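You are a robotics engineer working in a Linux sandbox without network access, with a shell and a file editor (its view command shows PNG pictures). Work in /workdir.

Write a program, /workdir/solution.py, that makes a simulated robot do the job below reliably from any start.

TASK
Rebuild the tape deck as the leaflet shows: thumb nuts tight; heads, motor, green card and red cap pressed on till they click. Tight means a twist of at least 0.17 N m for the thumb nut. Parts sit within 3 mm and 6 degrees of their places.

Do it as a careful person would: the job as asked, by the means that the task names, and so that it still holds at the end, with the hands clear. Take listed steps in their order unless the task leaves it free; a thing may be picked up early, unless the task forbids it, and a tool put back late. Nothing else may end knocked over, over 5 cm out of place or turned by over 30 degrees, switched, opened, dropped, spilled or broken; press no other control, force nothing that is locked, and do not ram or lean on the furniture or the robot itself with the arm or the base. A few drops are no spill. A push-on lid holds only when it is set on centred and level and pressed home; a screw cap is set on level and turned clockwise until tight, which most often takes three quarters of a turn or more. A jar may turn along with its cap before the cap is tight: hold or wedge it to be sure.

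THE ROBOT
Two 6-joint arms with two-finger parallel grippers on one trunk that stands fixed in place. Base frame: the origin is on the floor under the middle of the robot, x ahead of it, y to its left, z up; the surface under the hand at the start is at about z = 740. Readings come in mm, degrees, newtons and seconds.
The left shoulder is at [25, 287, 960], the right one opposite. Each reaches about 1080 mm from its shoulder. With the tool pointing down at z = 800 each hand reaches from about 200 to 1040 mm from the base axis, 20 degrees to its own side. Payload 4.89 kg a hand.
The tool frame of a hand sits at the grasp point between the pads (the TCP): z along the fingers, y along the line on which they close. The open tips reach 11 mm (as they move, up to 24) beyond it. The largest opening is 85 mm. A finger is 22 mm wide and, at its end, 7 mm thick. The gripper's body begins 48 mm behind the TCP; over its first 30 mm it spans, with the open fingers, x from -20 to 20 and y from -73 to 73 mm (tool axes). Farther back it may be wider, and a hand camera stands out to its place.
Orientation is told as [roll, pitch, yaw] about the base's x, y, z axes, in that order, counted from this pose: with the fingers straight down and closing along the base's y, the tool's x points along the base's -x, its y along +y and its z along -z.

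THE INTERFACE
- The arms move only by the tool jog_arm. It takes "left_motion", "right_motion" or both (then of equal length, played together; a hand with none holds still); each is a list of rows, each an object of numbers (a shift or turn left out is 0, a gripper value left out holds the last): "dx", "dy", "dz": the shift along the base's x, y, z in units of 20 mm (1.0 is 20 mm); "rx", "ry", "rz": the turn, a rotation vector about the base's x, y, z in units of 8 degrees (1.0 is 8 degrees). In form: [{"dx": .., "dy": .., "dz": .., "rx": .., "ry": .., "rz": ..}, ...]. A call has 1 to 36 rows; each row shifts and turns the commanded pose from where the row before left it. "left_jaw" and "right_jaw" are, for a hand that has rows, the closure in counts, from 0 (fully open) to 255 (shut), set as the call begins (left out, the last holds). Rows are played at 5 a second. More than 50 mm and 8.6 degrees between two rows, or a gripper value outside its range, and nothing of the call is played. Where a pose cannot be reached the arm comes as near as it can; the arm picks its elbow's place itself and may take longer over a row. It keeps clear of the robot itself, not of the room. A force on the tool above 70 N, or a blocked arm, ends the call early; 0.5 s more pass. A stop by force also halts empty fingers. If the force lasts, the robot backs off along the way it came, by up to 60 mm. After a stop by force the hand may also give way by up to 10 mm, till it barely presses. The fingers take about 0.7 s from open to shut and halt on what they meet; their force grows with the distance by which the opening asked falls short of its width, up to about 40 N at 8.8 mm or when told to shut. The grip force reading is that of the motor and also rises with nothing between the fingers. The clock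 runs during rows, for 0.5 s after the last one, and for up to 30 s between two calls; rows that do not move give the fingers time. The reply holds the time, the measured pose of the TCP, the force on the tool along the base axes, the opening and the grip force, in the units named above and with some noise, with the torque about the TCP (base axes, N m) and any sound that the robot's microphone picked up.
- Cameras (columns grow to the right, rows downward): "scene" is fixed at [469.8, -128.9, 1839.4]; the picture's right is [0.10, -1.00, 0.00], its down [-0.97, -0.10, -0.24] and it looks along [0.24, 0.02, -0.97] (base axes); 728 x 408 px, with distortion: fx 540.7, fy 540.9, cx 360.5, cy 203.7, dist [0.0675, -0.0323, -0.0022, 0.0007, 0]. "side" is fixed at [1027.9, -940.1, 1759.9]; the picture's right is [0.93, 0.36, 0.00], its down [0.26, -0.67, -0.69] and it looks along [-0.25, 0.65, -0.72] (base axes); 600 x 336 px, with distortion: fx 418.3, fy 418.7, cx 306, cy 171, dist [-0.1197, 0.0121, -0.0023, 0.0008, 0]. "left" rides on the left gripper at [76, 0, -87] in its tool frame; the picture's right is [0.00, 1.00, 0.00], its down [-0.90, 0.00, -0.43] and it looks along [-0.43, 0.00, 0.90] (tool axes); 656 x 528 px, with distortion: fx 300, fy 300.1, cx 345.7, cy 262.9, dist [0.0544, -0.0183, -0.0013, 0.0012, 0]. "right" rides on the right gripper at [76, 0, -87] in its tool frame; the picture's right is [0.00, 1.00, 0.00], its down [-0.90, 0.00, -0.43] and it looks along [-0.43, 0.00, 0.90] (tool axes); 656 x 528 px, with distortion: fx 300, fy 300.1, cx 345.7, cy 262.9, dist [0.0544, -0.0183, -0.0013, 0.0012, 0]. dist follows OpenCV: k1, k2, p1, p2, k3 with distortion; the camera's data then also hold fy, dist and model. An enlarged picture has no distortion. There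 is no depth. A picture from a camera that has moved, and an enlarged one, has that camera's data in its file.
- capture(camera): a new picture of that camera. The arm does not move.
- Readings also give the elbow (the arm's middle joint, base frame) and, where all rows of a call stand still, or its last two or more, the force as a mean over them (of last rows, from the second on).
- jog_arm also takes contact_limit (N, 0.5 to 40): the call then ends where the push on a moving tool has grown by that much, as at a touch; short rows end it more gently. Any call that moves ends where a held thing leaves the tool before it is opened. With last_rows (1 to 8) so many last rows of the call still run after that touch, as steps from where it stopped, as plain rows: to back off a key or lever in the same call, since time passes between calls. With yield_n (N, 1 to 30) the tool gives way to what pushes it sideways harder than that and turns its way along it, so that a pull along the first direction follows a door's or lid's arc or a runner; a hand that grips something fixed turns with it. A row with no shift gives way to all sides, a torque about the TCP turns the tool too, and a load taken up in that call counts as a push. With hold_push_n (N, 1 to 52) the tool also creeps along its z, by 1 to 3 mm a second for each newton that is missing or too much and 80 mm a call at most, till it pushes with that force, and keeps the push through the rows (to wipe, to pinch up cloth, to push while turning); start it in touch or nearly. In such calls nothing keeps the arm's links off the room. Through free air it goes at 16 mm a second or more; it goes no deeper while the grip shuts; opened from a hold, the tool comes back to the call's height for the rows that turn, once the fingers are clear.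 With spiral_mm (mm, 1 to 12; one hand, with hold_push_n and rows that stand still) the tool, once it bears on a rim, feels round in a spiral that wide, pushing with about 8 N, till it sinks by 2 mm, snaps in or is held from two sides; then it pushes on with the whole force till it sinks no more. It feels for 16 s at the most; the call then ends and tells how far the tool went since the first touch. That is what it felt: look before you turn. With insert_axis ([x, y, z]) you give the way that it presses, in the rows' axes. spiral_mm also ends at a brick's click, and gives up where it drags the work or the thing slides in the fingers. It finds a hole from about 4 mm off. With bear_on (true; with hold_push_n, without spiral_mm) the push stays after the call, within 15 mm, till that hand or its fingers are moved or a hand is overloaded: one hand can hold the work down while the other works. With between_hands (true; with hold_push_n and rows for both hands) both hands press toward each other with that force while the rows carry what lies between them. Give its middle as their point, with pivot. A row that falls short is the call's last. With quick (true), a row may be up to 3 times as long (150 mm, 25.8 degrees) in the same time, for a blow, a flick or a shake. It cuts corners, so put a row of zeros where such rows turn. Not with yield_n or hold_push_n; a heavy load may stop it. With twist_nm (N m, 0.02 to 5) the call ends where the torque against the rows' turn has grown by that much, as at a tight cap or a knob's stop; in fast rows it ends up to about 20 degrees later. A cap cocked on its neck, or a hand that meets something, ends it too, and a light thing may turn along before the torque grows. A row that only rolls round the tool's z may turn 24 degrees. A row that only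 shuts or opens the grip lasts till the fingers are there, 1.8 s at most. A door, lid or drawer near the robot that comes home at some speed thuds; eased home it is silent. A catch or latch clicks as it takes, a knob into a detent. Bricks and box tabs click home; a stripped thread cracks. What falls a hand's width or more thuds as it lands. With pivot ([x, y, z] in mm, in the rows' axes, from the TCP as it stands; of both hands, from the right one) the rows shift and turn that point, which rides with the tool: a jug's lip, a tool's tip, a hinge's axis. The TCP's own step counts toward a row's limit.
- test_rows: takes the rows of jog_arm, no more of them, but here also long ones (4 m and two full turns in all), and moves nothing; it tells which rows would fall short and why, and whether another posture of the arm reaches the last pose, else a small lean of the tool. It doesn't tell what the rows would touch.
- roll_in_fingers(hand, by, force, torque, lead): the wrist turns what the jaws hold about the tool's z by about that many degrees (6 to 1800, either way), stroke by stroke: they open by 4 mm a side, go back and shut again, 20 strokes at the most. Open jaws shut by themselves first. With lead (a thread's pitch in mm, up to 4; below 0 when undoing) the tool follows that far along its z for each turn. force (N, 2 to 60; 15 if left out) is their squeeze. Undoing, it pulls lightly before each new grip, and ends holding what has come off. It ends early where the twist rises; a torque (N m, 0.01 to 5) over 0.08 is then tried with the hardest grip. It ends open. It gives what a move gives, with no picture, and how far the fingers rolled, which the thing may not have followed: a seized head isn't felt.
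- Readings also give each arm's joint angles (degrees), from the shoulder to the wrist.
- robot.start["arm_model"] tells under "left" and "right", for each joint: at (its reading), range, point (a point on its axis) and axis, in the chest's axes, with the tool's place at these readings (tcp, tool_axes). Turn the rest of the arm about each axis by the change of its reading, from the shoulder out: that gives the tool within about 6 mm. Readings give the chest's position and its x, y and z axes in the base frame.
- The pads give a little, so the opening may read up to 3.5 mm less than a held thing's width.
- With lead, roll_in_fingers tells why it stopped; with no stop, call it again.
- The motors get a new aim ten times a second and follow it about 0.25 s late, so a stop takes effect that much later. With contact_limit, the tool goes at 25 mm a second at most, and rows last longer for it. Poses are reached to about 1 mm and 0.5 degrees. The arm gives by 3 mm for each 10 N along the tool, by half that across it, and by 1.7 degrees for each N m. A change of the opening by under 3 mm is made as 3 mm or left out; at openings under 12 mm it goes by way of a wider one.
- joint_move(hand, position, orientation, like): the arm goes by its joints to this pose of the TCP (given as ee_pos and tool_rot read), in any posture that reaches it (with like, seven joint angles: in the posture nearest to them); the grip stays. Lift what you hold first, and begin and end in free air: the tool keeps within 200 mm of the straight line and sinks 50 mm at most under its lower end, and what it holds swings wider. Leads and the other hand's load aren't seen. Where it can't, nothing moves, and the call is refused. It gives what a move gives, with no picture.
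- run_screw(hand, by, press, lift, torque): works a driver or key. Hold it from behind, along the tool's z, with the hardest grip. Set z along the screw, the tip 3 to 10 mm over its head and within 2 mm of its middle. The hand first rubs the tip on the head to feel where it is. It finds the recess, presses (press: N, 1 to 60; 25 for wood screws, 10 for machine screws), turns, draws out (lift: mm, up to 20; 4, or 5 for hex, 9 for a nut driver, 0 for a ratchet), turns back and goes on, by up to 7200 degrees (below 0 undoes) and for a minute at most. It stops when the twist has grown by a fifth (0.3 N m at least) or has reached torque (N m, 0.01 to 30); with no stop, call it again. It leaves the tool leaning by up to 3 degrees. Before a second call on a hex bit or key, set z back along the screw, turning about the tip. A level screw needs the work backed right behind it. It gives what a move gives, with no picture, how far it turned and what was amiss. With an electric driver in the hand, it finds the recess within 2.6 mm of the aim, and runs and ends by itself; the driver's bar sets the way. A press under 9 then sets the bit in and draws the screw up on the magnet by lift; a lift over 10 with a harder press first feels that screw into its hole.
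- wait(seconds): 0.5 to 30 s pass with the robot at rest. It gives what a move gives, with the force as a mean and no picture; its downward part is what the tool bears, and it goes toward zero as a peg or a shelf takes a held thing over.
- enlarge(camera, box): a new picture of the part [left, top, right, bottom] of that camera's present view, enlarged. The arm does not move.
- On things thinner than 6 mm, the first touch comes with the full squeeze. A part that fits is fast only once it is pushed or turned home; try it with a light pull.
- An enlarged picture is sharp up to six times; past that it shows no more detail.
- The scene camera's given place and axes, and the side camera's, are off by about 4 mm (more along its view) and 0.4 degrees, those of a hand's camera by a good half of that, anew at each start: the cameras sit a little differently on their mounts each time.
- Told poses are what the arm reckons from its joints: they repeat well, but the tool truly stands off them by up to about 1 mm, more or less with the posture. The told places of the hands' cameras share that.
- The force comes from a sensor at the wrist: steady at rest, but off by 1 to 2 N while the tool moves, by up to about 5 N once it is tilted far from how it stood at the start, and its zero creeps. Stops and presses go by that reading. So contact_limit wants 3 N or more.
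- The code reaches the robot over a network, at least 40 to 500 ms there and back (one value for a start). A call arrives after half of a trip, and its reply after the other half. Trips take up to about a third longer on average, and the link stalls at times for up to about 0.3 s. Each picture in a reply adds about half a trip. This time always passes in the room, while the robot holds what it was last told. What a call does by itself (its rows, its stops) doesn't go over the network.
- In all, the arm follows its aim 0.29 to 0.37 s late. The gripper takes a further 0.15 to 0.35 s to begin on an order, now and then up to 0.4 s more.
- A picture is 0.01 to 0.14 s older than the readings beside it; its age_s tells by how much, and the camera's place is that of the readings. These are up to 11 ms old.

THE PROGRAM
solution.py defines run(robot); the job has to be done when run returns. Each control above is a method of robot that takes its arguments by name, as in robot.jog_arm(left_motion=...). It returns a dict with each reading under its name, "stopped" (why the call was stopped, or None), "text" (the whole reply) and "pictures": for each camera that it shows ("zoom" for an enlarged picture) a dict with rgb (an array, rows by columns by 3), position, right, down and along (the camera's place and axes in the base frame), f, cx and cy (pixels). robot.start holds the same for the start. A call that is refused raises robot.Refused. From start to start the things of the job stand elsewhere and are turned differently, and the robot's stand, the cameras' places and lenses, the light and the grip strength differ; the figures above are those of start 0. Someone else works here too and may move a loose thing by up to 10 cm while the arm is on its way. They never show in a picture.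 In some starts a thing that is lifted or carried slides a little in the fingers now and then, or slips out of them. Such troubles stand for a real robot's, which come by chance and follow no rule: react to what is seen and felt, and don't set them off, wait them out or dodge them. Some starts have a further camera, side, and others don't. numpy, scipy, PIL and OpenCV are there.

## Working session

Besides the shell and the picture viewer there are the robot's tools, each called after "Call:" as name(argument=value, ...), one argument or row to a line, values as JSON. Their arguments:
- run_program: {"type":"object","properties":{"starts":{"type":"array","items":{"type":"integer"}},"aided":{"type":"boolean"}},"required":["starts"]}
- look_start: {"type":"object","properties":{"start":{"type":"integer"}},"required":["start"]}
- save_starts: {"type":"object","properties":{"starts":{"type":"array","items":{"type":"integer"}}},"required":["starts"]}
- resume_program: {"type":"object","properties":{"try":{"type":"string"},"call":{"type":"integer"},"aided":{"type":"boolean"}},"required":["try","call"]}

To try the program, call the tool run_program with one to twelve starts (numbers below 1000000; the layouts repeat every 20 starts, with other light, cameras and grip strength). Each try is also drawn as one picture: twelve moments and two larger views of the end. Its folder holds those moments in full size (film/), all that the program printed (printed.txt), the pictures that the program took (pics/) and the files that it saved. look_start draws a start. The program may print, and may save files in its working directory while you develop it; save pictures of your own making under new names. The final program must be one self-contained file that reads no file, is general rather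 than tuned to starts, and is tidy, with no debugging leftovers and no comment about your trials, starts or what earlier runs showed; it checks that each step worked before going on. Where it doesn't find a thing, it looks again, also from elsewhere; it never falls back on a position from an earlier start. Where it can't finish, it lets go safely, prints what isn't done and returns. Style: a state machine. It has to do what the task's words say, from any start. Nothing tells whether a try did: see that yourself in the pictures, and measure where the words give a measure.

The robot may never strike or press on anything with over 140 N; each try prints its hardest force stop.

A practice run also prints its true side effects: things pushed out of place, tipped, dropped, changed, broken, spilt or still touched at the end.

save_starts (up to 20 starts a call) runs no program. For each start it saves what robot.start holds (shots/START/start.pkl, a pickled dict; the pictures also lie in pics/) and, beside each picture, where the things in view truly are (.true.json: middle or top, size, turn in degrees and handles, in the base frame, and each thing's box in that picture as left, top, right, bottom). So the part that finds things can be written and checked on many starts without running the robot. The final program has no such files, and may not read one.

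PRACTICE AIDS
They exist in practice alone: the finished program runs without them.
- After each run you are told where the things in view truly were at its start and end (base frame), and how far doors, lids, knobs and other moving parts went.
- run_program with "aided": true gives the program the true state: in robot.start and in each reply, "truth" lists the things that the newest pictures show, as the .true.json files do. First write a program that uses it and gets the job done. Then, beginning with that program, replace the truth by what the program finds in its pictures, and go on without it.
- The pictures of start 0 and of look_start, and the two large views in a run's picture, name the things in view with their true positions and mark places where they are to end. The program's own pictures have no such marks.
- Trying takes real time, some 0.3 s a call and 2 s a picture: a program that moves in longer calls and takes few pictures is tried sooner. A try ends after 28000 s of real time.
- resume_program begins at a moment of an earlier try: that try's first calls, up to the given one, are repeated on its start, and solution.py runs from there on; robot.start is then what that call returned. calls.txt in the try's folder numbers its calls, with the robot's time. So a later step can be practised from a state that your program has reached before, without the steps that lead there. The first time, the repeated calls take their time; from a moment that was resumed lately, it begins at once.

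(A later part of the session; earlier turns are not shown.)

```bash
cd /workdir && cat src/10_base.py src/20_things.py
```

```text
"""Rebuilds the tape deck that the leaflet shows.

The hand cameras survey the table. Every thing is located by fitting the edges of a small 3-D
model to enlarged pictures. A state machine then takes the leaflet's steps in order: it finds the
part, stands it up or hands it over by way of the table if need be, measures how it sits in the
fingers, sets it on its pin, presses or screws it home and looks whether it is in place.
Lengths are in mm, angles in degrees, poses are 4 x 4 matrices in the base frame.
"""
from contextlib import suppress
from dataclasses import dataclass, replace
from functools import cache, cached_property
from itertools import product

import cv2
import numpy as np
from scipy.spatial.transform import Rotation

HANDS = ("left", "right")
TABLE = 740.0
PLATE = 24.0
UP = np.array([0.0, 0.0, 1.0])


# ---------------------------------------------------------------- poses

def turn(axis, degrees):
    """A pose that turns about the named axis or about a unit vector."""
    axis = np.eye(3)["xyz".index(axis)] if isinstance(axis, str) else axis
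    pose = np.eye(4)
    pose[:3, :3] = cv2.Rodrigues(np.radians(degrees) * np.asarray(axis, float))[0]
    return pose


def spin(vector):
    """A pose that turns by a rotation vector."""
    return turn(vector, 1.0)


def shift(*offset):
    pose = np.eye(4)
    pose[:3, 3] = offset
    return pose


def placed(pose, position):
    """The same orientation at another position."""
    pose = pose.copy()
    pose[:3, 3] = position
    return pose


def raised(pose, height):
    return shift(0, 0, height) @ pose


def inverse(pose):
    back = np.eye(4)
    back[:3, :3] = pose[:3, :3].T
    back[:3, 3] = -pose[:3, 3] @ pose[:3, :3]
    return back


def apply(pose, points):
    return np.asarray(points, float) @ pose[:3, :3].T + pose[:3, 3]


def rotation_between(start, end):
    """The rotation vector, in base axes, that turns one pose's axes into the other's."""
    return Rotation.from_matrix(end[:3, :3] @ start[:3, :3].T).as_rotvec(degrees=True)


def distance(a, b):
    """The level distance between two positions."""
    return float(np.hypot(a[0] - b[0], a[1] - b[1]))


def wrap(degrees):
    return (degrees + 180.0) % 360.0 - 180.0


def heading(vector):
    return float(np.degrees(np.arctan2(vector[1], vector[0])))


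def lean_of(axis):
    """The rotation vector that tips the vertical over into the given unit vector."""
    side = np.hypot(axis[0], axis[1])
    angle = np.degrees(np.arctan2(side, axis[2]))
    return np.array([-axis[1], axis[0], 0.0]) * angle / max(side, 1e-9)


FINGERS_DOWN = turn("y", 180)


def tool_pose(position, yaw, lean=0.0):
    """Fingers down, turned by yaw, their tips swung away from the camera's side by lean."""
    return placed(turn("z", yaw) @ turn("y", -lean) @ FINGERS_DOWN, position)


# ---------------------------------------------------------------- shapes

class Shape:
    """Upright cylinders (x, y, r, z0, z1) and boxes (x0, x1, y0, y1, z0, z1), with rings
    (x, y, r, z) and flat frames (given as boxes) drawn on them."""

    def __init__(self, cylinders=(), boxes=(), rings=(), frames=(), step=1.0):
        self.cylinders = np.array(cylinders, float).reshape(-1, 5)
        self.boxes = np.array(boxes, float).reshape(-1, 3, 2)
        self.step = step
        rims = [[self._circle(x, y, r, z) for z in ends] for x, y, r, *ends in cylinders]
        corners = [np.array(np.meshgrid(*box)).reshape(3, -1).T for box in self.boxes]
        self.solids = [np.vstack([rim[0] for rim in pair]) for pair in rims] + corners
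        self.outline = np.vstack(self.solids)
        self.middle = (self.outline.min(0) + self.outline.max(0)) / 2
        self.radius = float(np.linalg.norm(self.outline - self.middle, axis=1).max())
        edges = [rim for pair in rims for rim in pair] + [self._circle(*ring) for ring in rings]
        for box in (*boxes, *frames):
            edges += self._box_edges(np.reshape(box, (3, 2)))
        self._points, self._tangents = (np.vstack(part) for part in zip(*edges))

    def _circle(self, x, y, r, z):
        angle = np.linspace(0, 2 * np.pi, max(16, int(2 * np.pi * r / self.step)), endpoint=False)
        cos, sin = np.cos(angle), np.sin(angle)
        return np.c_[x + r * cos, y + r * sin, z + 0 * cos], np.c_[-sin, cos, 0 * cos]

    def _line(self, start, end):
        run = np.subtract(end, start)
        length = np.linalg.norm(run)
        count = int(length / self.step)
        share = (np.arange(count)[:, None] + 1) / (count + 1)
        return start + share * run, np.tile(run / length, (count, 1))

    def _box_edges(self, box):
        corners = np.unique(np.array(np.meshgrid(*box)).reshape(3, -1).T, axis=0)
        return [self._line(a, b) for i, a in enumerate(corners) for b in corners[:i]
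                if np.count_nonzero(a != b) == 1]

    def edges(self, eye):
        """Points and tangents of the edges that are in sight from the eye."""
        edges = [(self._points, self._tangents)]
        for x, y, r, z0, z1 in self.cylinders:
            away = np.hypot(eye[0] - x, eye[1] - y)
            if away > r and z1 - z0 > 2 * self.step:
                towards = np.arctan2(eye[1] - y, eye[0] - x)
                for angle in towards + np.array([-1, 1]) * np.arccos(r / away):
                    side = x + r * np.cos(angle), y + r * np.sin(angle)
                    edges.append(self._line(np.array([*side, z0]), np.array([*side, z1])))
        points, tangents = (np.vstack(part) for part in zip(*edges))
        seen = ~self.hides(points, eye)
        return points[seen], tangents[seen]

    def hides(self, points, eye, grow=-0.12):
        """Which of the points lie behind one of the solids, seen from the eye."""
        start, ray = points[:, None], (eye - points + 1e-9)[:, None]
        low = (self.boxes[..., 0] - grow - start) / ray
        high = (self.boxes[..., 1] + grow - start) / ray
        enter, leave = np.minimum(low, high).max(2), np.maximum(low, high).min(2)
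        hidden = (np.maximum(enter, 0) < leave).any(1)
        x, y, r, z0, z1 = self.cylinders.T
        dx, dy = start[..., 0] - x, start[..., 1] - y
        a, b = ray[..., 0] ** 2 + ray[..., 1] ** 2, dx * ray[..., 0] + dy * ray[..., 1]
        root = np.sqrt(np.maximum(b * b - a * (dx * dx + dy * dy - (r + grow) ** 2), 0))
        low, high = ((z - start[..., 2]) / ray[..., 2] for z in (z0 - grow, z1 + grow))
        enter = np.maximum((-b - root) / a, np.minimum(low, high))
        leave = np.minimum((-b + root) / a, np.maximum(low, high))
        return hidden | (np.maximum(enter, 0) < leave).any(1)


def block(half_x, half_y, z0, z1, x=0.0, y=0.0):
    return x - half_x, x + half_x, y - half_y, y + half_y, z0, z1


# ---------------------------------------------------------------- the deck and its parts

def drum(hub, height):
    return Shape([(0, 0, 30.8, 0, 14), (0, 0, hub, 14, height)],
                 rings=[(0, 0, 3.3, height), (0, 0, 3.3, 0)], step=1.5)


def gear(radius, hub, height):
    return Shape([(0, 0, radius - 1.4, 0, 5), (0, 0, hub, 5, height)], step=0.8,
                 rings=[(0, 0, 2.83, height), (0, 0, 2.83, 0), (0, 0, radius, 0), (0, 0, radius, 5)])


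def roller(radius, height, *rings):
    return Shape([(0, 0, radius, 0, height)],
                 rings=[(0, 0, r, z) for r in rings for z in (0, height)], step=0.6)


def head(half_width, window):
    faces = [block(window, 0, 11.2, 21.7, y=y) for y in (-8.1, 8.1)]
    return Shape(boxes=[block(half_width - 0.15, 7.85, 0, 24.7)], step=0.8,
                 frames=[block(half_width - 0.15, 7.85, 9.4, 9.4), block(4, 2.2, 0, 0), *faces])


def pin(x, y, radius, top, collar):
    return [(x, y, 5.4, 0, collar), (x, y, radius, collar, top - 1)]


# The deck's frame lies in the middle of its plate, x to the right and y towards the two posts.
DECK = Shape(
    cylinders=[*pin(-84, 18, 2, 27.3, 5), *pin(24, 18, 2, 27.3, 5), *pin(66, 20, 2.5, 32.4, 3.5),
               *pin(66, 8.5, 1.8, 23.7, 2), *pin(104, -17.3, 2.5, 19.5, 1.6),
               *pin(98, -58, 2.5, 20.5, 1.6), *pin(-66, -56, 2.5, 24.5, 1.6),
               *pin(-21, -56, 2.5, 19.5, 1.6), *pin(24, -56, 2.5, 24.5, 1.6),
               (-30, 36, 21.2, 0, 5.1), (-30, 36, 2.95, 5.1, 51),
               (110, 22, 13.4, 0, 1.1), (110, 22, 2.9, 1.1, 7.5),
               (-119, 82, 6, 0, 34.8), (-119, 82, 2.95, 34.8, 53),
               (119, 82, 6, 0, 34.8), (119, 82, 2.95, 34.8, 53)],
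    boxes=[block(134.4, 94.4, -8, -0.6),
           block(12.4, 9.4, 0, 1.1, 34, 54), block(3.5, 1.4, 1.1, 8.2, 34, 54),
           block(8.4, 9.4, 0, 1.1, -116, -4), block(3.5, 1.4, 1.1, 8.2, -116, -4),
           block(21.4, 7.4, 0, 1.1, -98, 50), block(15, 1.1, 1.1, 6.8, -98, 50)],
    step=2.0)

# The leaflet's frame lies on the table under its lower edge; the sheet leans back along x.
LEAFLET = Shape(boxes=[(x, x + 6, -213, 213, 0, 17 + 1.74 * x) for x in range(0, 144, 6)]
                + [(144, 300, -213, 213, 0, 268)],
                step=50.0)

FALLEN, ON_ITS_SIDE = turn("x", 90), turn("y", 90)


@dataclass(eq=False)
class Kind:
    """A kind of part. Its frame lies in the middle of its foot, with z up as it is mounted."""
    name: str
    shape: Shape
    colour: tuple = ()      # its tint against the table (see View.tints), and the share of it so tinted
    widths: tuple = ()      # between the pads: one if it is round, else along x and along y
    hold: float = 0.0       # the height of the fingertips when it is held from above
    rests: tuple = ()       # the ways it may lie, other than upright
    off_centre: float = 0.0  # how far from its middle it is held, towards the camera's side

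    @property
    def waist(self):
        return self.shape.middle[2]

    @property
    def round(self):
        return len(self.widths) == 1

    def resting(self, rest, spot, yaw, floor=TABLE):
        """Its pose when it lies so, with its middle over the spot."""
        pose = turn("z", yaw) @ rest
        middle, lowest = apply(pose, self.shape.middle), apply(pose, self.shape.outline)[:, 2].min()
        return placed(pose, (spot[0] - middle[0], spot[1] - middle[1], floor - lowest))


DULL_DRUM = Kind("dull drum half", drum(11.7, 24), (0.29, 0.14, -0.05, 0.55), (23.4,), 15.5)
SHINY_DRUM = Kind("shiny drum half", drum(19, 23), (-0.41, -0.25, -0.17, 0.25), (38,), 15.2)
NUT = Kind("thumb nut", Shape([(0, 0, 6, 0, 5), (0, 0, 12.3, 5, 14)], rings=[(0, 0, 3.35, 14)]),
           (0.45, -0.25, 0.3, 0.6), (25,), 3, (FALLEN,))
PINCH_ROLLER = Kind("pinch roller", roller(8.5, 21.9, 2.9, 5), (0.24, 0.12, -0.85, 0.3), (17,), 6, (FALLEN,))
GUIDE_ROLLER = Kind("guide roller", roller(6.5, 20.7, 2.33), (0.27, 0.03, 0.2, 0.5), (13,), 6, (FALLEN,))
AUDIO_HEAD = Kind("audio head", head(11, 6.5), (0.48, 0.56, -0.55, 0.4), (22, 16), 10, (FALLEN, ON_ITS_SIDE))
ERASE_HEAD = Kind("erase head", head(7, 4.3), (0.85, -0.6, -0.2, 0.5), (14, 16), 10, (FALLEN, ON_ITS_SIDE))
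CAP = Kind("red cap", roller(6.45, 10.2), (1.2, 0.06, -0.7, 0.5), (13,), 2, (FALLEN,))
CARD = Kind("green card", Shape(
    boxes=[block(19.8, 5.9, 0, 8.1), block(19, 0.8, 8.1, 29.3), block(9.8, 4, 13.5, 26.4),
           block(2.5, 2, 16, 24.9, -14.5), block(2.5, 2, 16, 24.9, 14.5)]),
    (-0.36, -0.24, -0.28, 0.13), (40, 8), 17, (turn("x", 95),))
MOTOR = Kind("motor", Shape([(0, 0, 12.1, 0, 26), (0, 0, 4.5, 29.2, 32.7)],
                            rings=[(0, 0, 3.2, 0), (0, 0, 12.1, 8.8)]),
             (0.28, 0.08, 0.06, 0.5), (24.2,), 10, (FALLEN,))
BLACK_REEL = Kind("black reel table", gear(25, 8, 21), (0.26, 0.22, -0.88, 0.7), (17,), 7)
WHITE_REEL = Kind("white reel table", gear(25, 8, 21), (0.29, 0.14, 0.47, 0.7), (17,), 7)
IDLER = Kind("idler gear", gear(20, 6.9, 16), (0.52, -0.9, 0.1, 0.6), (14,), 6.5)
SMALL_GEAR = Kind("small gear", gear(14, 6.4, 16), (-0.12, 0.78, -0.49, 0.6), (13,), 6.5)
CAM_GEAR = Kind("large cam gear", gear(27, 7.9, 17), (0.25, 0.19, 0.0, 0.7), (16,), 6.5)
BAR = Kind("bridge bar", Shape(boxes=[block(129.7, 8.8, 0, 9)], step=2.0,
                               rings=[(x, 0, r, 9) for x in (-119, 119) for r in (3.4, 4.2)]),
           (0.26, 0.2, -0.42, 0.5), (260, 18), 1.5, off_centre=25)


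@dataclass(eq=False)
class Step:
    """One part of the leaflet, and where on the deck it belongs."""
    kind: Kind
    place: tuple            # of its foot
    pin_top: float
    fastening: str = ""

    @property
    def hover(self):
        """How far above its place the part is held for a look at both."""
        return 72 - self.place[2]


STEPS = (
    Step(DULL_DRUM, (-30, 36, 5.1), 52), Step(SHINY_DRUM, (-30, 36, 19.1), 52),
    Step(NUT, (-30, 36, 42.1), 52, "screw"),
    Step(PINCH_ROLLER, (66, 20, 3.5), 32.4),
    Step(GUIDE_ROLLER, (-84, 18, 5), 27.3), Step(GUIDE_ROLLER, (24, 18, 5), 27.3),
    Step(AUDIO_HEAD, (34, 54, 1.1), 8.2, "press"), Step(ERASE_HEAD, (-116, -4, 1.1), 8.2, "press"),
    Step(CAP, (66, 20, 26), 32.4, "press"),
    Step(CARD, (-98, 50, 1.1), 6.8, "press"), Step(MOTOR, (110, 22, 1.1), 7.5, "press"),
    Step(BLACK_REEL, (24, -56, 1.6), 24.5), Step(IDLER, (-21, -56, 1.6), 19.5),
    Step(WHITE_REEL, (-66, -56, 1.6), 24.5),
    Step(SMALL_GEAR, (104, -17.3, 1.6), 19.5), Step(CAM_GEAR, (98, -58, 1.6), 20.5),
    Step(BAR, (0, 82, 35), 54),
    Step(NUT, (-119, 82, 44), 54, "screw"), Step(NUT, (119, 82, 44), 54, "screw"),
)
KINDS = tuple(dict.fromkeys(step.kind for step in STEPS))
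```

```bash
cd /workdir && cat src/30_vision.py src/40_scene.py
```

```text
# ---------------------------------------------------------------- seeing

TABLE_TINT = (-0.24, -0.26)


def disc(radius):
    return cv2.getStructuringElement(cv2.MORPH_ELLIPSE, (2 * int(radius) + 1,) * 2)


def fingertip(opening):
    """How far the tips reach beyond the TCP."""
    return float(np.interp(opening, [0, 18, 31, 45, 58, 72, 85],
                           [23.4, 23.2, 22.6, 21.0, 18.7, 14.9, 10.2]))


def gripper_boxes(opening):
    """The fingers, their links and the palm, in the tool's frame."""
    tip, gap = fingertip(opening), opening / 2
    boxes = [(-20, 20, -45, 45, -95, -48)]
    for half, y0, y1, z0, z1 in ((11, gap, gap + 7, tip - 37.5, tip),
                                 (9, gap + 7, gap + 13.5, tip - 40, tip - 5.5),
                                 (19, gap, gap + 34, tip - 62, tip - 38),
                                 (19, min(gap, 20), 76, -95, tip - 62)):
        boxes += [(-half, half, y0, y1, z0, z1), (-half, half, -y1, -y0, z0, z1)]
    return boxes


class View:
    """An enlarged picture from a hand's camera, with the hand as it stood."""

    def __init__(self, picture, tool, mount, opening):
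        self.rgb = np.asarray(picture["rgb"], np.float32)
        self.image = cv2.GaussianBlur(np.sqrt(self.rgb + 4), (0, 0), 0.8)
        self.size = np.array(self.rgb.shape[1::-1])
        self.focal = picture["f"]
        self.centre = np.array([picture["cx"], picture["cy"]])
        self.tool = tool
        self.gripper = Shape(boxes=gripper_boxes(opening), step=20.0)
        self._tinted = {}
        self.mount_on(mount)

    def mount_on(self, mount):
        self.camera = self.tool @ mount
        self.eye = self.camera[:3, 3]
        self._responses = {}

    def project(self, points):
        """Pixels of points in the base frame, and their depths."""
        local = (points - self.eye) @ self.camera[:3, :3]
        depth = np.maximum(local[..., 2], 1e-3)
        return local[..., :2] / depth[..., None] * self.focal + self.centre, depth

    def ray(self, pixel):
        return self.camera[:3, :3] @ np.append((pixel - self.centre) / self.focal, 1.0)

    def inside(self, pixels, border=3):
        return ((pixels > border) & (pixels < self.size - 1 - border)).all(-1)

    def unblocked(self, points, others=()):
        """Which points neither the gripper nor the other (shape, pose) pairs hide."""
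        free = np.ones(len(points), bool)
        for shape, pose in ((self.gripper, self.tool), *others):
            back = inverse(pose)
            free &= ~shape.hides(apply(back, points), apply(back, self.eye), 0.6)
        return free

    def per_mm(self, point):
        """Pixels to the millimetre at the point."""
        return self.focal / float(self.project(point)[1])

    @cached_property
    def tints(self):
        """Each pixel's log red / green, log blue / green and log green, less the table's there."""
        red, green, blue = cv2.split(np.log(cv2.GaussianBlur(self.rgb, (0, 0), 1.2) + 6))
        tints = np.dstack([red - green, blue - green, green])
        sample = tints[4::8, 4::8]
        table = (np.abs(sample[..., :2] - TABLE_TINT) < 0.13).all(2)
        usual = np.float32(np.median(sample[table], 0) if table.sum() > 80 else (*TABLE_TINT, 4.5))
        table = np.float32((np.abs(sample - usual) < (0.08, 0.08, 0.7)).all(2))
        light = (cv2.GaussianBlur(table * (sample[..., 2] - usual[2]), (0, 0), 7)
                 / (cv2.GaussianBlur(table, (0, 0), 7) + 0.02))
        tints[..., 2] -= cv2.resize(light, tuple(self.size))
        return tints - usual

    @cached_property
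    def foreign(self):
        """The pixels that do not show the bare table, which looks less green in the shade."""
        shade = np.minimum(self.tints[..., 2], 0)
        mask = np.hypot(self.tints[..., 0] + 0.1 * shade, self.tints[..., 1] + 0.04 * shade) > 0.11
        return cv2.morphologyEx(mask.astype(np.uint8), cv2.MORPH_CLOSE, disc(2)) > 0

    def tinted(self, tint):
        """The pixels that may show a thing of this tint; a bright thing may be lost in glare."""
        if tint not in self._tinted:
            red, blue = np.abs(tint[:2])
            room = np.array([0.07 + 0.2 * red, 0.08 + 0.25 * blue, 0.3 + 1.5 * np.hypot(tint[0] - 0.27, tint[1] - 0.16)])
            mask = cv2.inRange(self.tints, tuple(tint - room), tuple(tint + room)) > 0
            self._tinted[tint] = mask | (self.rgb[..., 0] > 232) if tint[2] > 0.05 else mask
        return self._tinted[tint]

    def silhouette(self, *placements, grow=0):
        """The pixels that the (shape, pose) pairs cover."""
        mask = np.zeros(self.size[::-1], np.uint8)
        for shape, pose in placements:
            for solid in shape.solids:
                pixels, depth = self.project(apply(pose, solid))
                if (depth > 5).sum() > 2:
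                    cv2.fillConvexPoly(mask, cv2.convexHull(pixels[depth > 5].round().astype(np.int32)), 1)
        return (cv2.dilate(mask, disc(grow)) if grow else mask) > 0

    def edges(self, shape, pose, others=()):
        """The shape's edge points in sight: places, pixels, normals in the picture, depths."""
        points, tangents = shape.edges(apply(inverse(pose), self.eye))
        points, ahead = apply(pose, points), apply(pose, points + 0.1 * tangents)
        pixels, depth = self.project(points)
        along = self.project(ahead)[0] - pixels
        length = np.linalg.norm(along, axis=1) + 1e-9
        keep = self.inside(pixels) & (length * depth > 0.03 * self.focal)
        keep[keep] = self.unblocked(points[keep], others)
        normals = np.c_[-along[:, 1], along[:, 0]] / length[:, None]
        return points[keep], pixels[keep], normals[keep], depth[keep]

    def nearest_edges(self, pixels, normals, reach):
        """Along each normal, the offset and the contrast of the likeliest edge within reach."""
        offsets = np.arange(-reach - 2, reach + 3.0)
        tangents = np.c_[-normals[:, 1], normals[:, 0]]
        profile = 0
        for aside in (-1.5, 0.0, 1.5):
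            at = (pixels + aside * tangents)[:, None] + offsets[:, None] * normals[:, None]
            profile = profile + cv2.remap(self.image, at.astype(np.float32), None, cv2.INTER_LINEAR,
                                          borderMode=cv2.BORDER_REPLICATE) / 3
        slope = np.linalg.norm(profile[:, 2:] - profile[:, :-2], axis=2)
        offsets, inner = offsets[2:-2], slope[:, 1:-1]
        peaks = inner * ((inner >= slope[:, 2:]) & (inner > slope[:, :-2]))
        best = (np.sqrt(peaks) * np.exp(-0.5 * (offsets / (0.6 * reach)) ** 2)).argmax(1)
        row = np.arange(len(best))
        before, top, after = (slope[row, best + i] for i in range(3))
        fine = 0.5 * (before - after) / np.minimum(before - 2 * top + after, -1e-6)
        return offsets[best] + np.clip(fine, -0.5, 0.5), peaks[row, best]

    def responses(self, scale):
        """For eight directions, how much each pixel of the scaled picture looks like an edge."""
        if scale not in self._responses:
            small = cv2.resize(self.image, None, fx=scale, fy=scale, interpolation=cv2.INTER_AREA)
            dx, dy = (cv2.Sobel(small, -1, *order, scale=0.25) for order in ((1, 0), (0, 1)))
            slopes = [np.linalg.norm(dx * np.cos(angle) + dy * np.sin(angle), axis=2)
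                      for angle in np.arange(8) * np.pi / 8]
            clear = [np.maximum(slopes[i] - slopes[(i + 4) % 8] - 0.1, 0) for i in range(8)]
            self._responses[scale] = np.array([cv2.GaussianBlur(c / (c + 0.6), (0, 0), 0.8)
                                               for c in clear])
        return self._responses[scale]


def scan(view, shape, pose, reach, normal=UP, others=(), grain=0.7):
    """Slides the shape over the plane with this normal; returns the best score and its pose."""
    middle = apply(pose, shape.middle)
    centre, depth = view.project(middle)
    scale = min(1.0, float(np.ceil(10 * depth / (view.focal * grain))) / 10)
    _, pixels, normals, _ = view.edges(shape, pose, others)
    if len(pixels) < 12:
        return 0.0, pose
    span = max(1, int(reach * view.focal / depth * scale))
    responses = view.responses(scale)
    columns, rows = np.round((pixels + 0.5) * scale - 0.5).astype(int).T
    sectors = np.round(np.arctan2(normals[:, 1], normals[:, 0]) * 8 / np.pi).astype(int) % 8
    every = max(1, len(pixels) // 160)
    steps = np.arange(-span, span + 1)
    rows = np.clip(rows[::every, None] + steps, 0, responses.shape[1] - 1)
    columns = np.clip(columns[::every, None] + steps, 0, responses.shape[2] - 1)
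    scores = responses[sectors[::every, None, None], rows[:, :, None], columns[:, None]].mean(0)
    row, column = np.unravel_index(scores.argmax(), scores.shape)
    ray = view.ray(centre + np.array([steps[column], steps[row]]) / scale)
    found = view.eye + ray * ((middle - view.eye) @ normal) / (ray @ normal)
    return float(scores.max()), shift(*(found - middle)) @ pose


def edge_equations(view, shape, pose, reach, others):
    """For each edge point that has a match: its place, the direction in which a move shows in
    the picture, how far the match lies that way (mm) and a weight."""
    points, pixels, normals, depth = view.edges(shape, pose, others)
    if not len(points):
        return points, points, depth, depth
    per_mm = view.focal / depth
    offsets, contrast = view.nearest_edges(pixels, normals, max(3, int(reach * np.median(per_mm))))
    inward = -((pixels - view.centre) * normals).sum(1) / view.focal
    directions = np.c_[normals, inward] @ view.camera[:3, :3].T
    return points, directions, offsets / per_mm, np.clip((contrast - 0.2) / 0.6, 0, 1)


def twist_rows(points, directions, frame):
    """How a shift and a turn, along and about the frame's axes, show at the edge points."""
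    arms = np.radians(np.cross(points - frame[:3, 3], directions))
    return np.c_[directions @ frame[:3, :3], arms @ frame[:3, :3]]


def twisted(frame, twist):
    """The move, in the base frame, that a shift and a turn in the given frame amount to."""
    return frame @ placed(spin(twist[3:]), twist[:3]) @ inverse(frame)


def solve_robustly(rows, errors, weights, reach, spread, gone):
    """The step that best meets the edges; spread tells how far from its start each value may go."""
    stiffness = (1.0 / np.maximum(spread, 1e-4)) ** 2
    step = np.zeros(len(stiffness))
    for _ in range(6):
        trust = weights / (1 + ((errors - rows @ step) / (0.3 * reach)) ** 2)
        step = np.linalg.solve(rows.T @ (rows * trust[:, None]) + np.diag(stiffness),
                               rows.T @ (trust * errors) - stiffness * gone)
    return step


def fit(views, shape, pose, spread, axes=np.eye(4), others=(), reaches=(2, 1.4, 1, 0.7, 0.7)):
    """Moves the shape, along and about the given axes, onto the edges in the pictures."""
    gone = np.zeros(6)
    for reach in reaches:
        frame = placed(axes, apply(pose, shape.middle))
        matches = [edge_equations(view, shape, pose, reach, others) for view in views]
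        points, directions, errors, weights = (np.concatenate(part) for part in zip(*matches))
        step = solve_robustly(twist_rows(points, directions, frame), errors, weights, reach,
                              np.array(spread, float), gone)
        gone += step
        pose = twisted(frame, step) @ pose
    return pose


def support(views, shape, pose, others=(), tolerance=0.5):
    """The share of the shape's edges in sight that the pictures bear out."""
    matches = [edge_equations(view, shape, pose, 2 * tolerance, others) for view in views]
    _, _, errors, weights = (np.concatenate(part) for part in zip(*matches))
    return float((weights * (np.abs(errors) < tolerance)).sum() / max(len(errors), 30))


def calibrate(views, mount, deck):
    """Finds how the camera truly sits on the hand, from pictures of the deck from all round."""
    spread = np.array([20, 20, 0.05, 0.02, 0.02, 5, 3, 3, 3, 0.3, 0.3, 0.3])
    gone = np.zeros(12)
    for reach in (5, 4, 3, 2, 1.4, 1, 0.7, 0.7):
        frame, equations = placed(np.eye(4), deck[:3, 3]), []
        for view in views:
            points, directions, errors, weights = edge_equations(view, DECK, deck, reach, ())
            equations.append((np.c_[twist_rows(points, directions, frame),
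                                    -twist_rows(points, directions, view.camera)], errors, weights))
        step = solve_robustly(*(np.concatenate(part) for part in zip(*equations)), reach, spread, gone)
        gone += step
        deck = twisted(frame, step[:6]) @ deck
        mount = mount @ twisted(np.eye(4), step[6:])
        for view in views:
            view.mount_on(mount)
    return mount, deck


# ---------------------------------------------------------------- the scene

GRID_CORNER, GRID_SIZE = np.array([200.0, -800.0]), (1100, 1600)
LEVEL = (20, 20, 1e-4, 1e-4, 1e-4, 20)


class Trouble(Exception):
    """Something did not go as planned."""


@dataclass(eq=False)
class Thing:
    kind: Kind
    pose: np.ndarray
    likeness: float = 0.0

    @property
    def middle(self):
        return apply(self.pose, self.kind.shape.middle)

    @property
    def upright(self):
        return self.pose[2, 2] > 0.95


def placements(things):
    return [(thing.kind.shape, thing.pose) for thing in things]


def from_above(view, mask, height):
    """A mask of the view, cast on the level grid of 1 mm cells at this height."""
    lens = np.array([[view.focal, 0, view.centre[0]], [0, view.focal, view.centre[1]], [0, 0, 1]])
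    plane = np.c_[[0, 1, 0], [1, 0, 0], (*GRID_CORNER, height) - view.eye]
    return cv2.warpPerspective(mask.astype(np.uint8), lens @ view.camera[:3, :3].T @ plane, GRID_SIZE[::-1],
                               flags=cv2.INTER_NEAREST | cv2.WARP_INVERSE_MAP) > 0


def chart(views, height, known=()):
    """The cells that some view shows, and those of them that some view shows as bare table."""
    seen, bare = np.zeros((2, *GRID_SIZE), bool)
    for view in views:
        clear = ~view.silhouette((view.gripper, view.tool), *known, grow=5 * view.focal / (view.eye[2] - TABLE))
        seen |= from_above(view, clear, height)
        bare |= from_above(view, clear & ~view.foreign, height)
    return seen, bare


def patches(mask, smallest):
    """The outlines, in the base frame, of the mask's patches of at least this area."""
    outlines = cv2.findContours(mask.astype(np.uint8), cv2.RETR_EXTERNAL, cv2.CHAIN_APPROX_NONE)[0]
    return [np.float32(outline[:, 0, ::-1] + GRID_CORNER) for outline in outlines
            if cv2.contourArea(outline) >= smallest]


def cells(points):
    """Points of the base frame as the corners of a polygon on the grid."""
    return (np.asarray(points)[:, :2] - GRID_CORNER)[:, ::-1].round().astype(np.int32)


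def rectangle(outline):
    """The middle, the length, the width and the heading of the rectangle round an outline."""
    middle, (length, width), yaw = cv2.minAreaRect(outline)
    return (middle, length, width, yaw) if length > width else (middle, width, length, yaw + 90)


def best_view(views, points, others=(), share=0.8):
    """The view that shows the points best, if any shows that share of them."""
    middle = points.mean(0)
    shown = [(view.inside(view.project(points)[0]) & view.unblocked(points, others)).mean() for view in views]
    sharp = [view.focal * (view.eye[2] - middle[2]) / np.sum((view.eye - middle) ** 2) for view in views]
    best = int(np.argmax(np.power(shown, 4) * sharp))
    return views[best] if shown[best] >= share else None


def likeness(view, kind, pose, others, covered):
    """How well the picture bears out such a part there, from 0 to about 1: by its edges, by its
    colour, and by the table showing round it but not through it."""
    per_mm = view.per_mm(apply(pose, kind.shape.middle))
    body = view.silhouette((kind.shape, pose))
    away = cv2.distanceTransform((~body).astype(np.uint8), cv2.DIST_L2, 3)
    rim, body = (away > 2) & (away < 3 + 2 * per_mm) & ~covered, body & ~covered
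    if not body.any():
        return 0.0
    outline = view.foreign[body].mean() - (view.foreign[rim].mean() if rim.any() else 0)
    colour = min(1.0, view.tinted(kind.colour[:3])[body].mean() / kind.colour[3])
    edges = support([view], kind.shape, pose, others, max(0.5, 1.2 / per_mm))
    return float(np.sqrt(colour) * (outline + edges) / 2)


class Patch:
    """Something on the table, in a coarse picture that is 1 on it, -1 on the bare table and 0
    where the view is blocked."""

    def __init__(self, view, outline, covered):
        self.view = view
        self.spot, self.length, _, self.direction = rectangle(outline)
        middle = np.array([*self.spot, TABLE + 8])
        self.scale = 1 / view.per_mm(middle)
        self.size = int(2 * self.length + 50)
        self.corner = view.project(middle)[0] - self.size / 2 / self.scale
        self.picture = self.crop(np.where(covered, 0, np.where(view.foreign, 1, -1)))
        own = np.zeros(self.picture.shape, np.uint8)
        cv2.fillPoly(own, [self.pixels(np.c_[outline, np.full(len(outline), middle[2])]).astype(np.int32)], 1)
        self.own = cv2.dilate(own, disc(4)) > 0

    def crop(self, image):
        return cv2.warpAffine(np.float32(image), np.c_[np.eye(2), -self.corner] * self.scale, (self.size,) * 2)

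    def pixels(self, points):
        return (self.view.project(points)[0] - self.corner) * self.scale

    def match(self, shape, pose):
        """Slides the shape's silhouette over the patch; returns the best score and its pose."""
        solids = [self.pixels(apply(pose, solid)) for solid in shape.solids]
        low, high = np.vstack(solids).min(0) - 6, np.vstack(solids).max(0) + 7
        body = np.zeros((high - low)[::-1].astype(int), np.uint8)
        if max(body.shape) > self.size:
            return -1.0, pose
        for solid in solids:
            cv2.fillConvexPoly(body, cv2.convexHull(np.int32((solid - low - 0.5) * 8 + 4)), 1, shift=3)
        rim = cv2.dilate(body, disc(5)) - cv2.dilate(body, disc(2))
        scores = cv2.matchTemplate(np.where(self.own, self.picture, np.minimum(self.picture, 0)),
                                   np.float32(body / body.sum() - rim / rim.sum()) / 2, cv2.TM_CCORR)
        _, score, _, at = cv2.minMaxLoc(scores)
        middle = apply(pose, shape.middle)
        ray = self.view.ray(self.view.project(middle)[0] + (at - low) / self.scale)
        return score, shift(*(self.view.eye + ray * (middle[2] - self.view.eye[2]) / ray[2] - middle)) @ pose

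    def guesses(self, kind):
        """The poses in which such a part would best make this patch."""
        extent = np.ptp(kind.shape.outline, axis=0)
        tinted = self.crop(self.view.tinted(kind.colour[:3]))[self.own].sum()
        if extent[0] > 1.8 * self.length + 10 or tinted < 0.2 * kind.colour[3] * extent[0] * extent[1]:
            return []
        guesses = []
        for rest in (np.eye(4), *kind.rests):
            yaws = range(0, 360, 10) if rest[2, 2] < 0.5 else [0] if kind.round else range(0, 180, 10)
            matches = [self.match(kind.shape, kind.resting(rest, self.spot, yaw))
                       for yaw in ([self.direction] if kind is BAR else yaws)]
            peaks = [(score, kind, pose) for i, (score, pose) in enumerate(matches)
                     if score >= max(matches[(i + near) % len(matches)][0] for near in range(-3, 4))]
            guesses += sorted(peaks, key=lambda peak: -peak[0])[:4]
        return guesses


def recognise(view, outline, kinds, others):
    """The likeliest part of these kinds that lies within the outline, if any is likely."""
    covered = view.silhouette((view.gripper, view.tool), *others, grow=3)
    patch = Patch(view, outline, covered)
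    guesses = sorted((guess for kind in kinds for guess in patch.guesses(kind)), key=lambda guess: -guess[0])
    things = []
    for match, kind, pose in guesses:
        if match > guesses[0][0] - 0.25:
            pose = fit([view], kind.shape, pose, LEVEL, others=others)
            things.append(Thing(kind, pose, likeness(view, kind, pose, others, covered)))
    return max((thing for thing in things if thing.likeness > 0.45), key=lambda thing: thing.likeness, default=None)


def unknown_thing(outline):
    middle, length, width, yaw = rectangle(outline)
    return Thing(Kind("unknown thing", Shape(boxes=[block(length / 2, width / 2, 0, 25)], step=5.0)),
                 placed(turn("z", yaw), (*middle, TABLE)))


class Scene:
    """What is known of the table: the deck, the leaflet, the mounted and the loose things."""

    def __init__(self, views):
        _, bare = chart(views, TABLE + 4)
        outlines = patches(cv2.morphologyEx(bare.astype(np.uint8), cv2.MORPH_OPEN, disc(8)), 20000)
        if not outlines:
            raise Trouble("the table is not in sight")
        table = np.zeros(GRID_SIZE, np.uint8)
        cv2.fillConvexPoly(table, cv2.convexHull(cells(np.vstack(outlines))), 1)
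        self.table = cv2.erode(table, disc(9)) > 0
        self.mounted = []
        self.loose = []
        self.deck = self.find_deck(views)
        self.leaflet = self._find_leaflet(views)

    def _large_patches(self, views, height):
        seen, bare = chart(views, height)
        solid = cv2.morphologyEx((self.table & seen & ~bare).astype(np.uint8), cv2.MORPH_CLOSE, disc(4))
        return [rectangle(outline) for outline in patches(cv2.morphologyEx(solid, cv2.MORPH_OPEN, disc(40)), 1)]

    def find_deck(self, views):
        """The deck's pose, wherever it stands in these views."""
        guesses = []
        for middle, length, width, yaw in self._large_patches(views, TABLE + PLATE - 2):
            if abs(length - 270) < 35 and abs(width - 190) < 35:
                near = sorted(views, key=lambda view: distance(view.eye, middle))[:6]
                for flip in (0, 180):
                    pose = placed(turn("z", yaw + flip), (*middle, TABLE + PLATE))
                    for view in near:
                        found = fit([view], DECK, pose, LEVEL, reaches=(8, 6, 4, 2))
                        guesses.append((support([view], DECK, found, self.on_deck(found), 1.2), pose, found))
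        if not guesses:
            raise Trouble("the chassis is not in sight")
        pose = max(guesses, key=lambda guess: sum(other[0] for other in guesses if other[1] is guess[1]))[1]
        return fit(sorted(views, key=lambda view: distance(view.eye, pose[:3, 3]))[:6], DECK, pose, LEVEL,
                   reaches=(8, 6, 4, 3, 2))

    def _find_leaflet(self, views):
        for middle, length, width, yaw in self._large_patches(views, TABLE + 4):
            if length > 350:
                back = turn("z", yaw + (90 if np.sin(np.radians(yaw)) < 0 else -90))
                return placed(back, (*middle, TABLE)) @ shift(-width / 2, 0, 0)
        raise Trouble("the leaflet is not in sight")

    def on_deck(self, deck):
        """The (shape, pose) pairs of the mounted parts, for this pose of the deck."""
        return [(step.kind.shape, deck @ shift(*step.place)) for step in self.mounted]

    def fixtures(self):
        """The (shape, pose) pairs of the deck, of what is mounted on it and of the leaflet."""
        return [(DECK, self.deck), *self.on_deck(self.deck), (LEAFLET, self.leaflet)]

    def notice(self, views, spot=(0, 0), reach=np.inf):
        """Renews the loose things within reach of the spot, as far as these views show them."""
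        deck = self.fixtures()[:-1]
        kinds = dict.fromkeys(step.kind for step in STEPS if step not in self.mounted)
        self.loose = [thing for thing in self.loose if distance(thing.middle, spot) > reach
                      or not best_view(views, apply(thing.pose, thing.kind.shape.outline), deck)]
        for _ in range(3):
            known = placements(self.loose)
            seen, bare = chart(views, TABLE + 8, self.fixtures() + known)
            solid = cv2.morphologyEx((self.table & seen & ~bare).astype(np.uint8), cv2.MORPH_CLOSE, disc(2))
            unknown = []
            for outline in patches(cv2.morphologyEx(solid, cv2.MORPH_OPEN, disc(3)), 50):
                middle = outline.mean(0)
                border = np.c_[middle + 1.2 * (outline - middle), np.full(len(outline), TABLE + 8)]
                view = best_view(views, border[::len(border) // 12], deck, 0.5)
                if view and distance(middle, spot) < reach:
                    near = [pair for pair in known if distance(pair[1][:3, 3], middle) < pair[0].radius + 80]
                    thing = recognise(view, outline, kinds, deck + near)
                    (self.loose if thing else unknown).append(thing or unknown_thing(outline))
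            if len(self.loose) == len(known):
                break
        self.loose += unknown

    def refit_deck(self, view, others):
        """Corrects the deck's pose by a close view; tells whether the view bears it out."""
        others = self.on_deck(self.deck) + others
        for reaches in ((2, 1.4, 1, 0.7, 0.7), (8, 6, 4, 3, 2, 1.4, 1, 0.7)):
            deck = fit([view], DECK, self.deck, (5, 5, 0.05, 1e-4, 1e-4, 1), others=others, reaches=reaches)
            if support([view], DECK, deck, others) > 0.5:
                self.deck = deck
                return True
        return False

    def rise(self, view, step):
        """How far above its place the view shows a step's part on its pin; None if it is not there."""
        shape, place, others = step.kind.shape, self.deck @ shift(*step.place), self.fixtures()[:-1]
        poses = [fit([view], shape, raised(place, height), (0.2, 0.2, 3, 1e-4, 1e-4, 3), others=others)
                 for height in np.arange(0, step.pin_top - step.place[2] + 2, 3.5)]
        supports = [support([view], shape, pose, others) for pose in poses]
        best = int(np.argmax(np.add(supports, 0.1 * (np.arange(len(poses)) == 0))))
        trace("rise", view, step, poses, supports, best, others)
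        return poses[best][2, 3] - place[2, 3] if supports[best] > 0.25 else None
```

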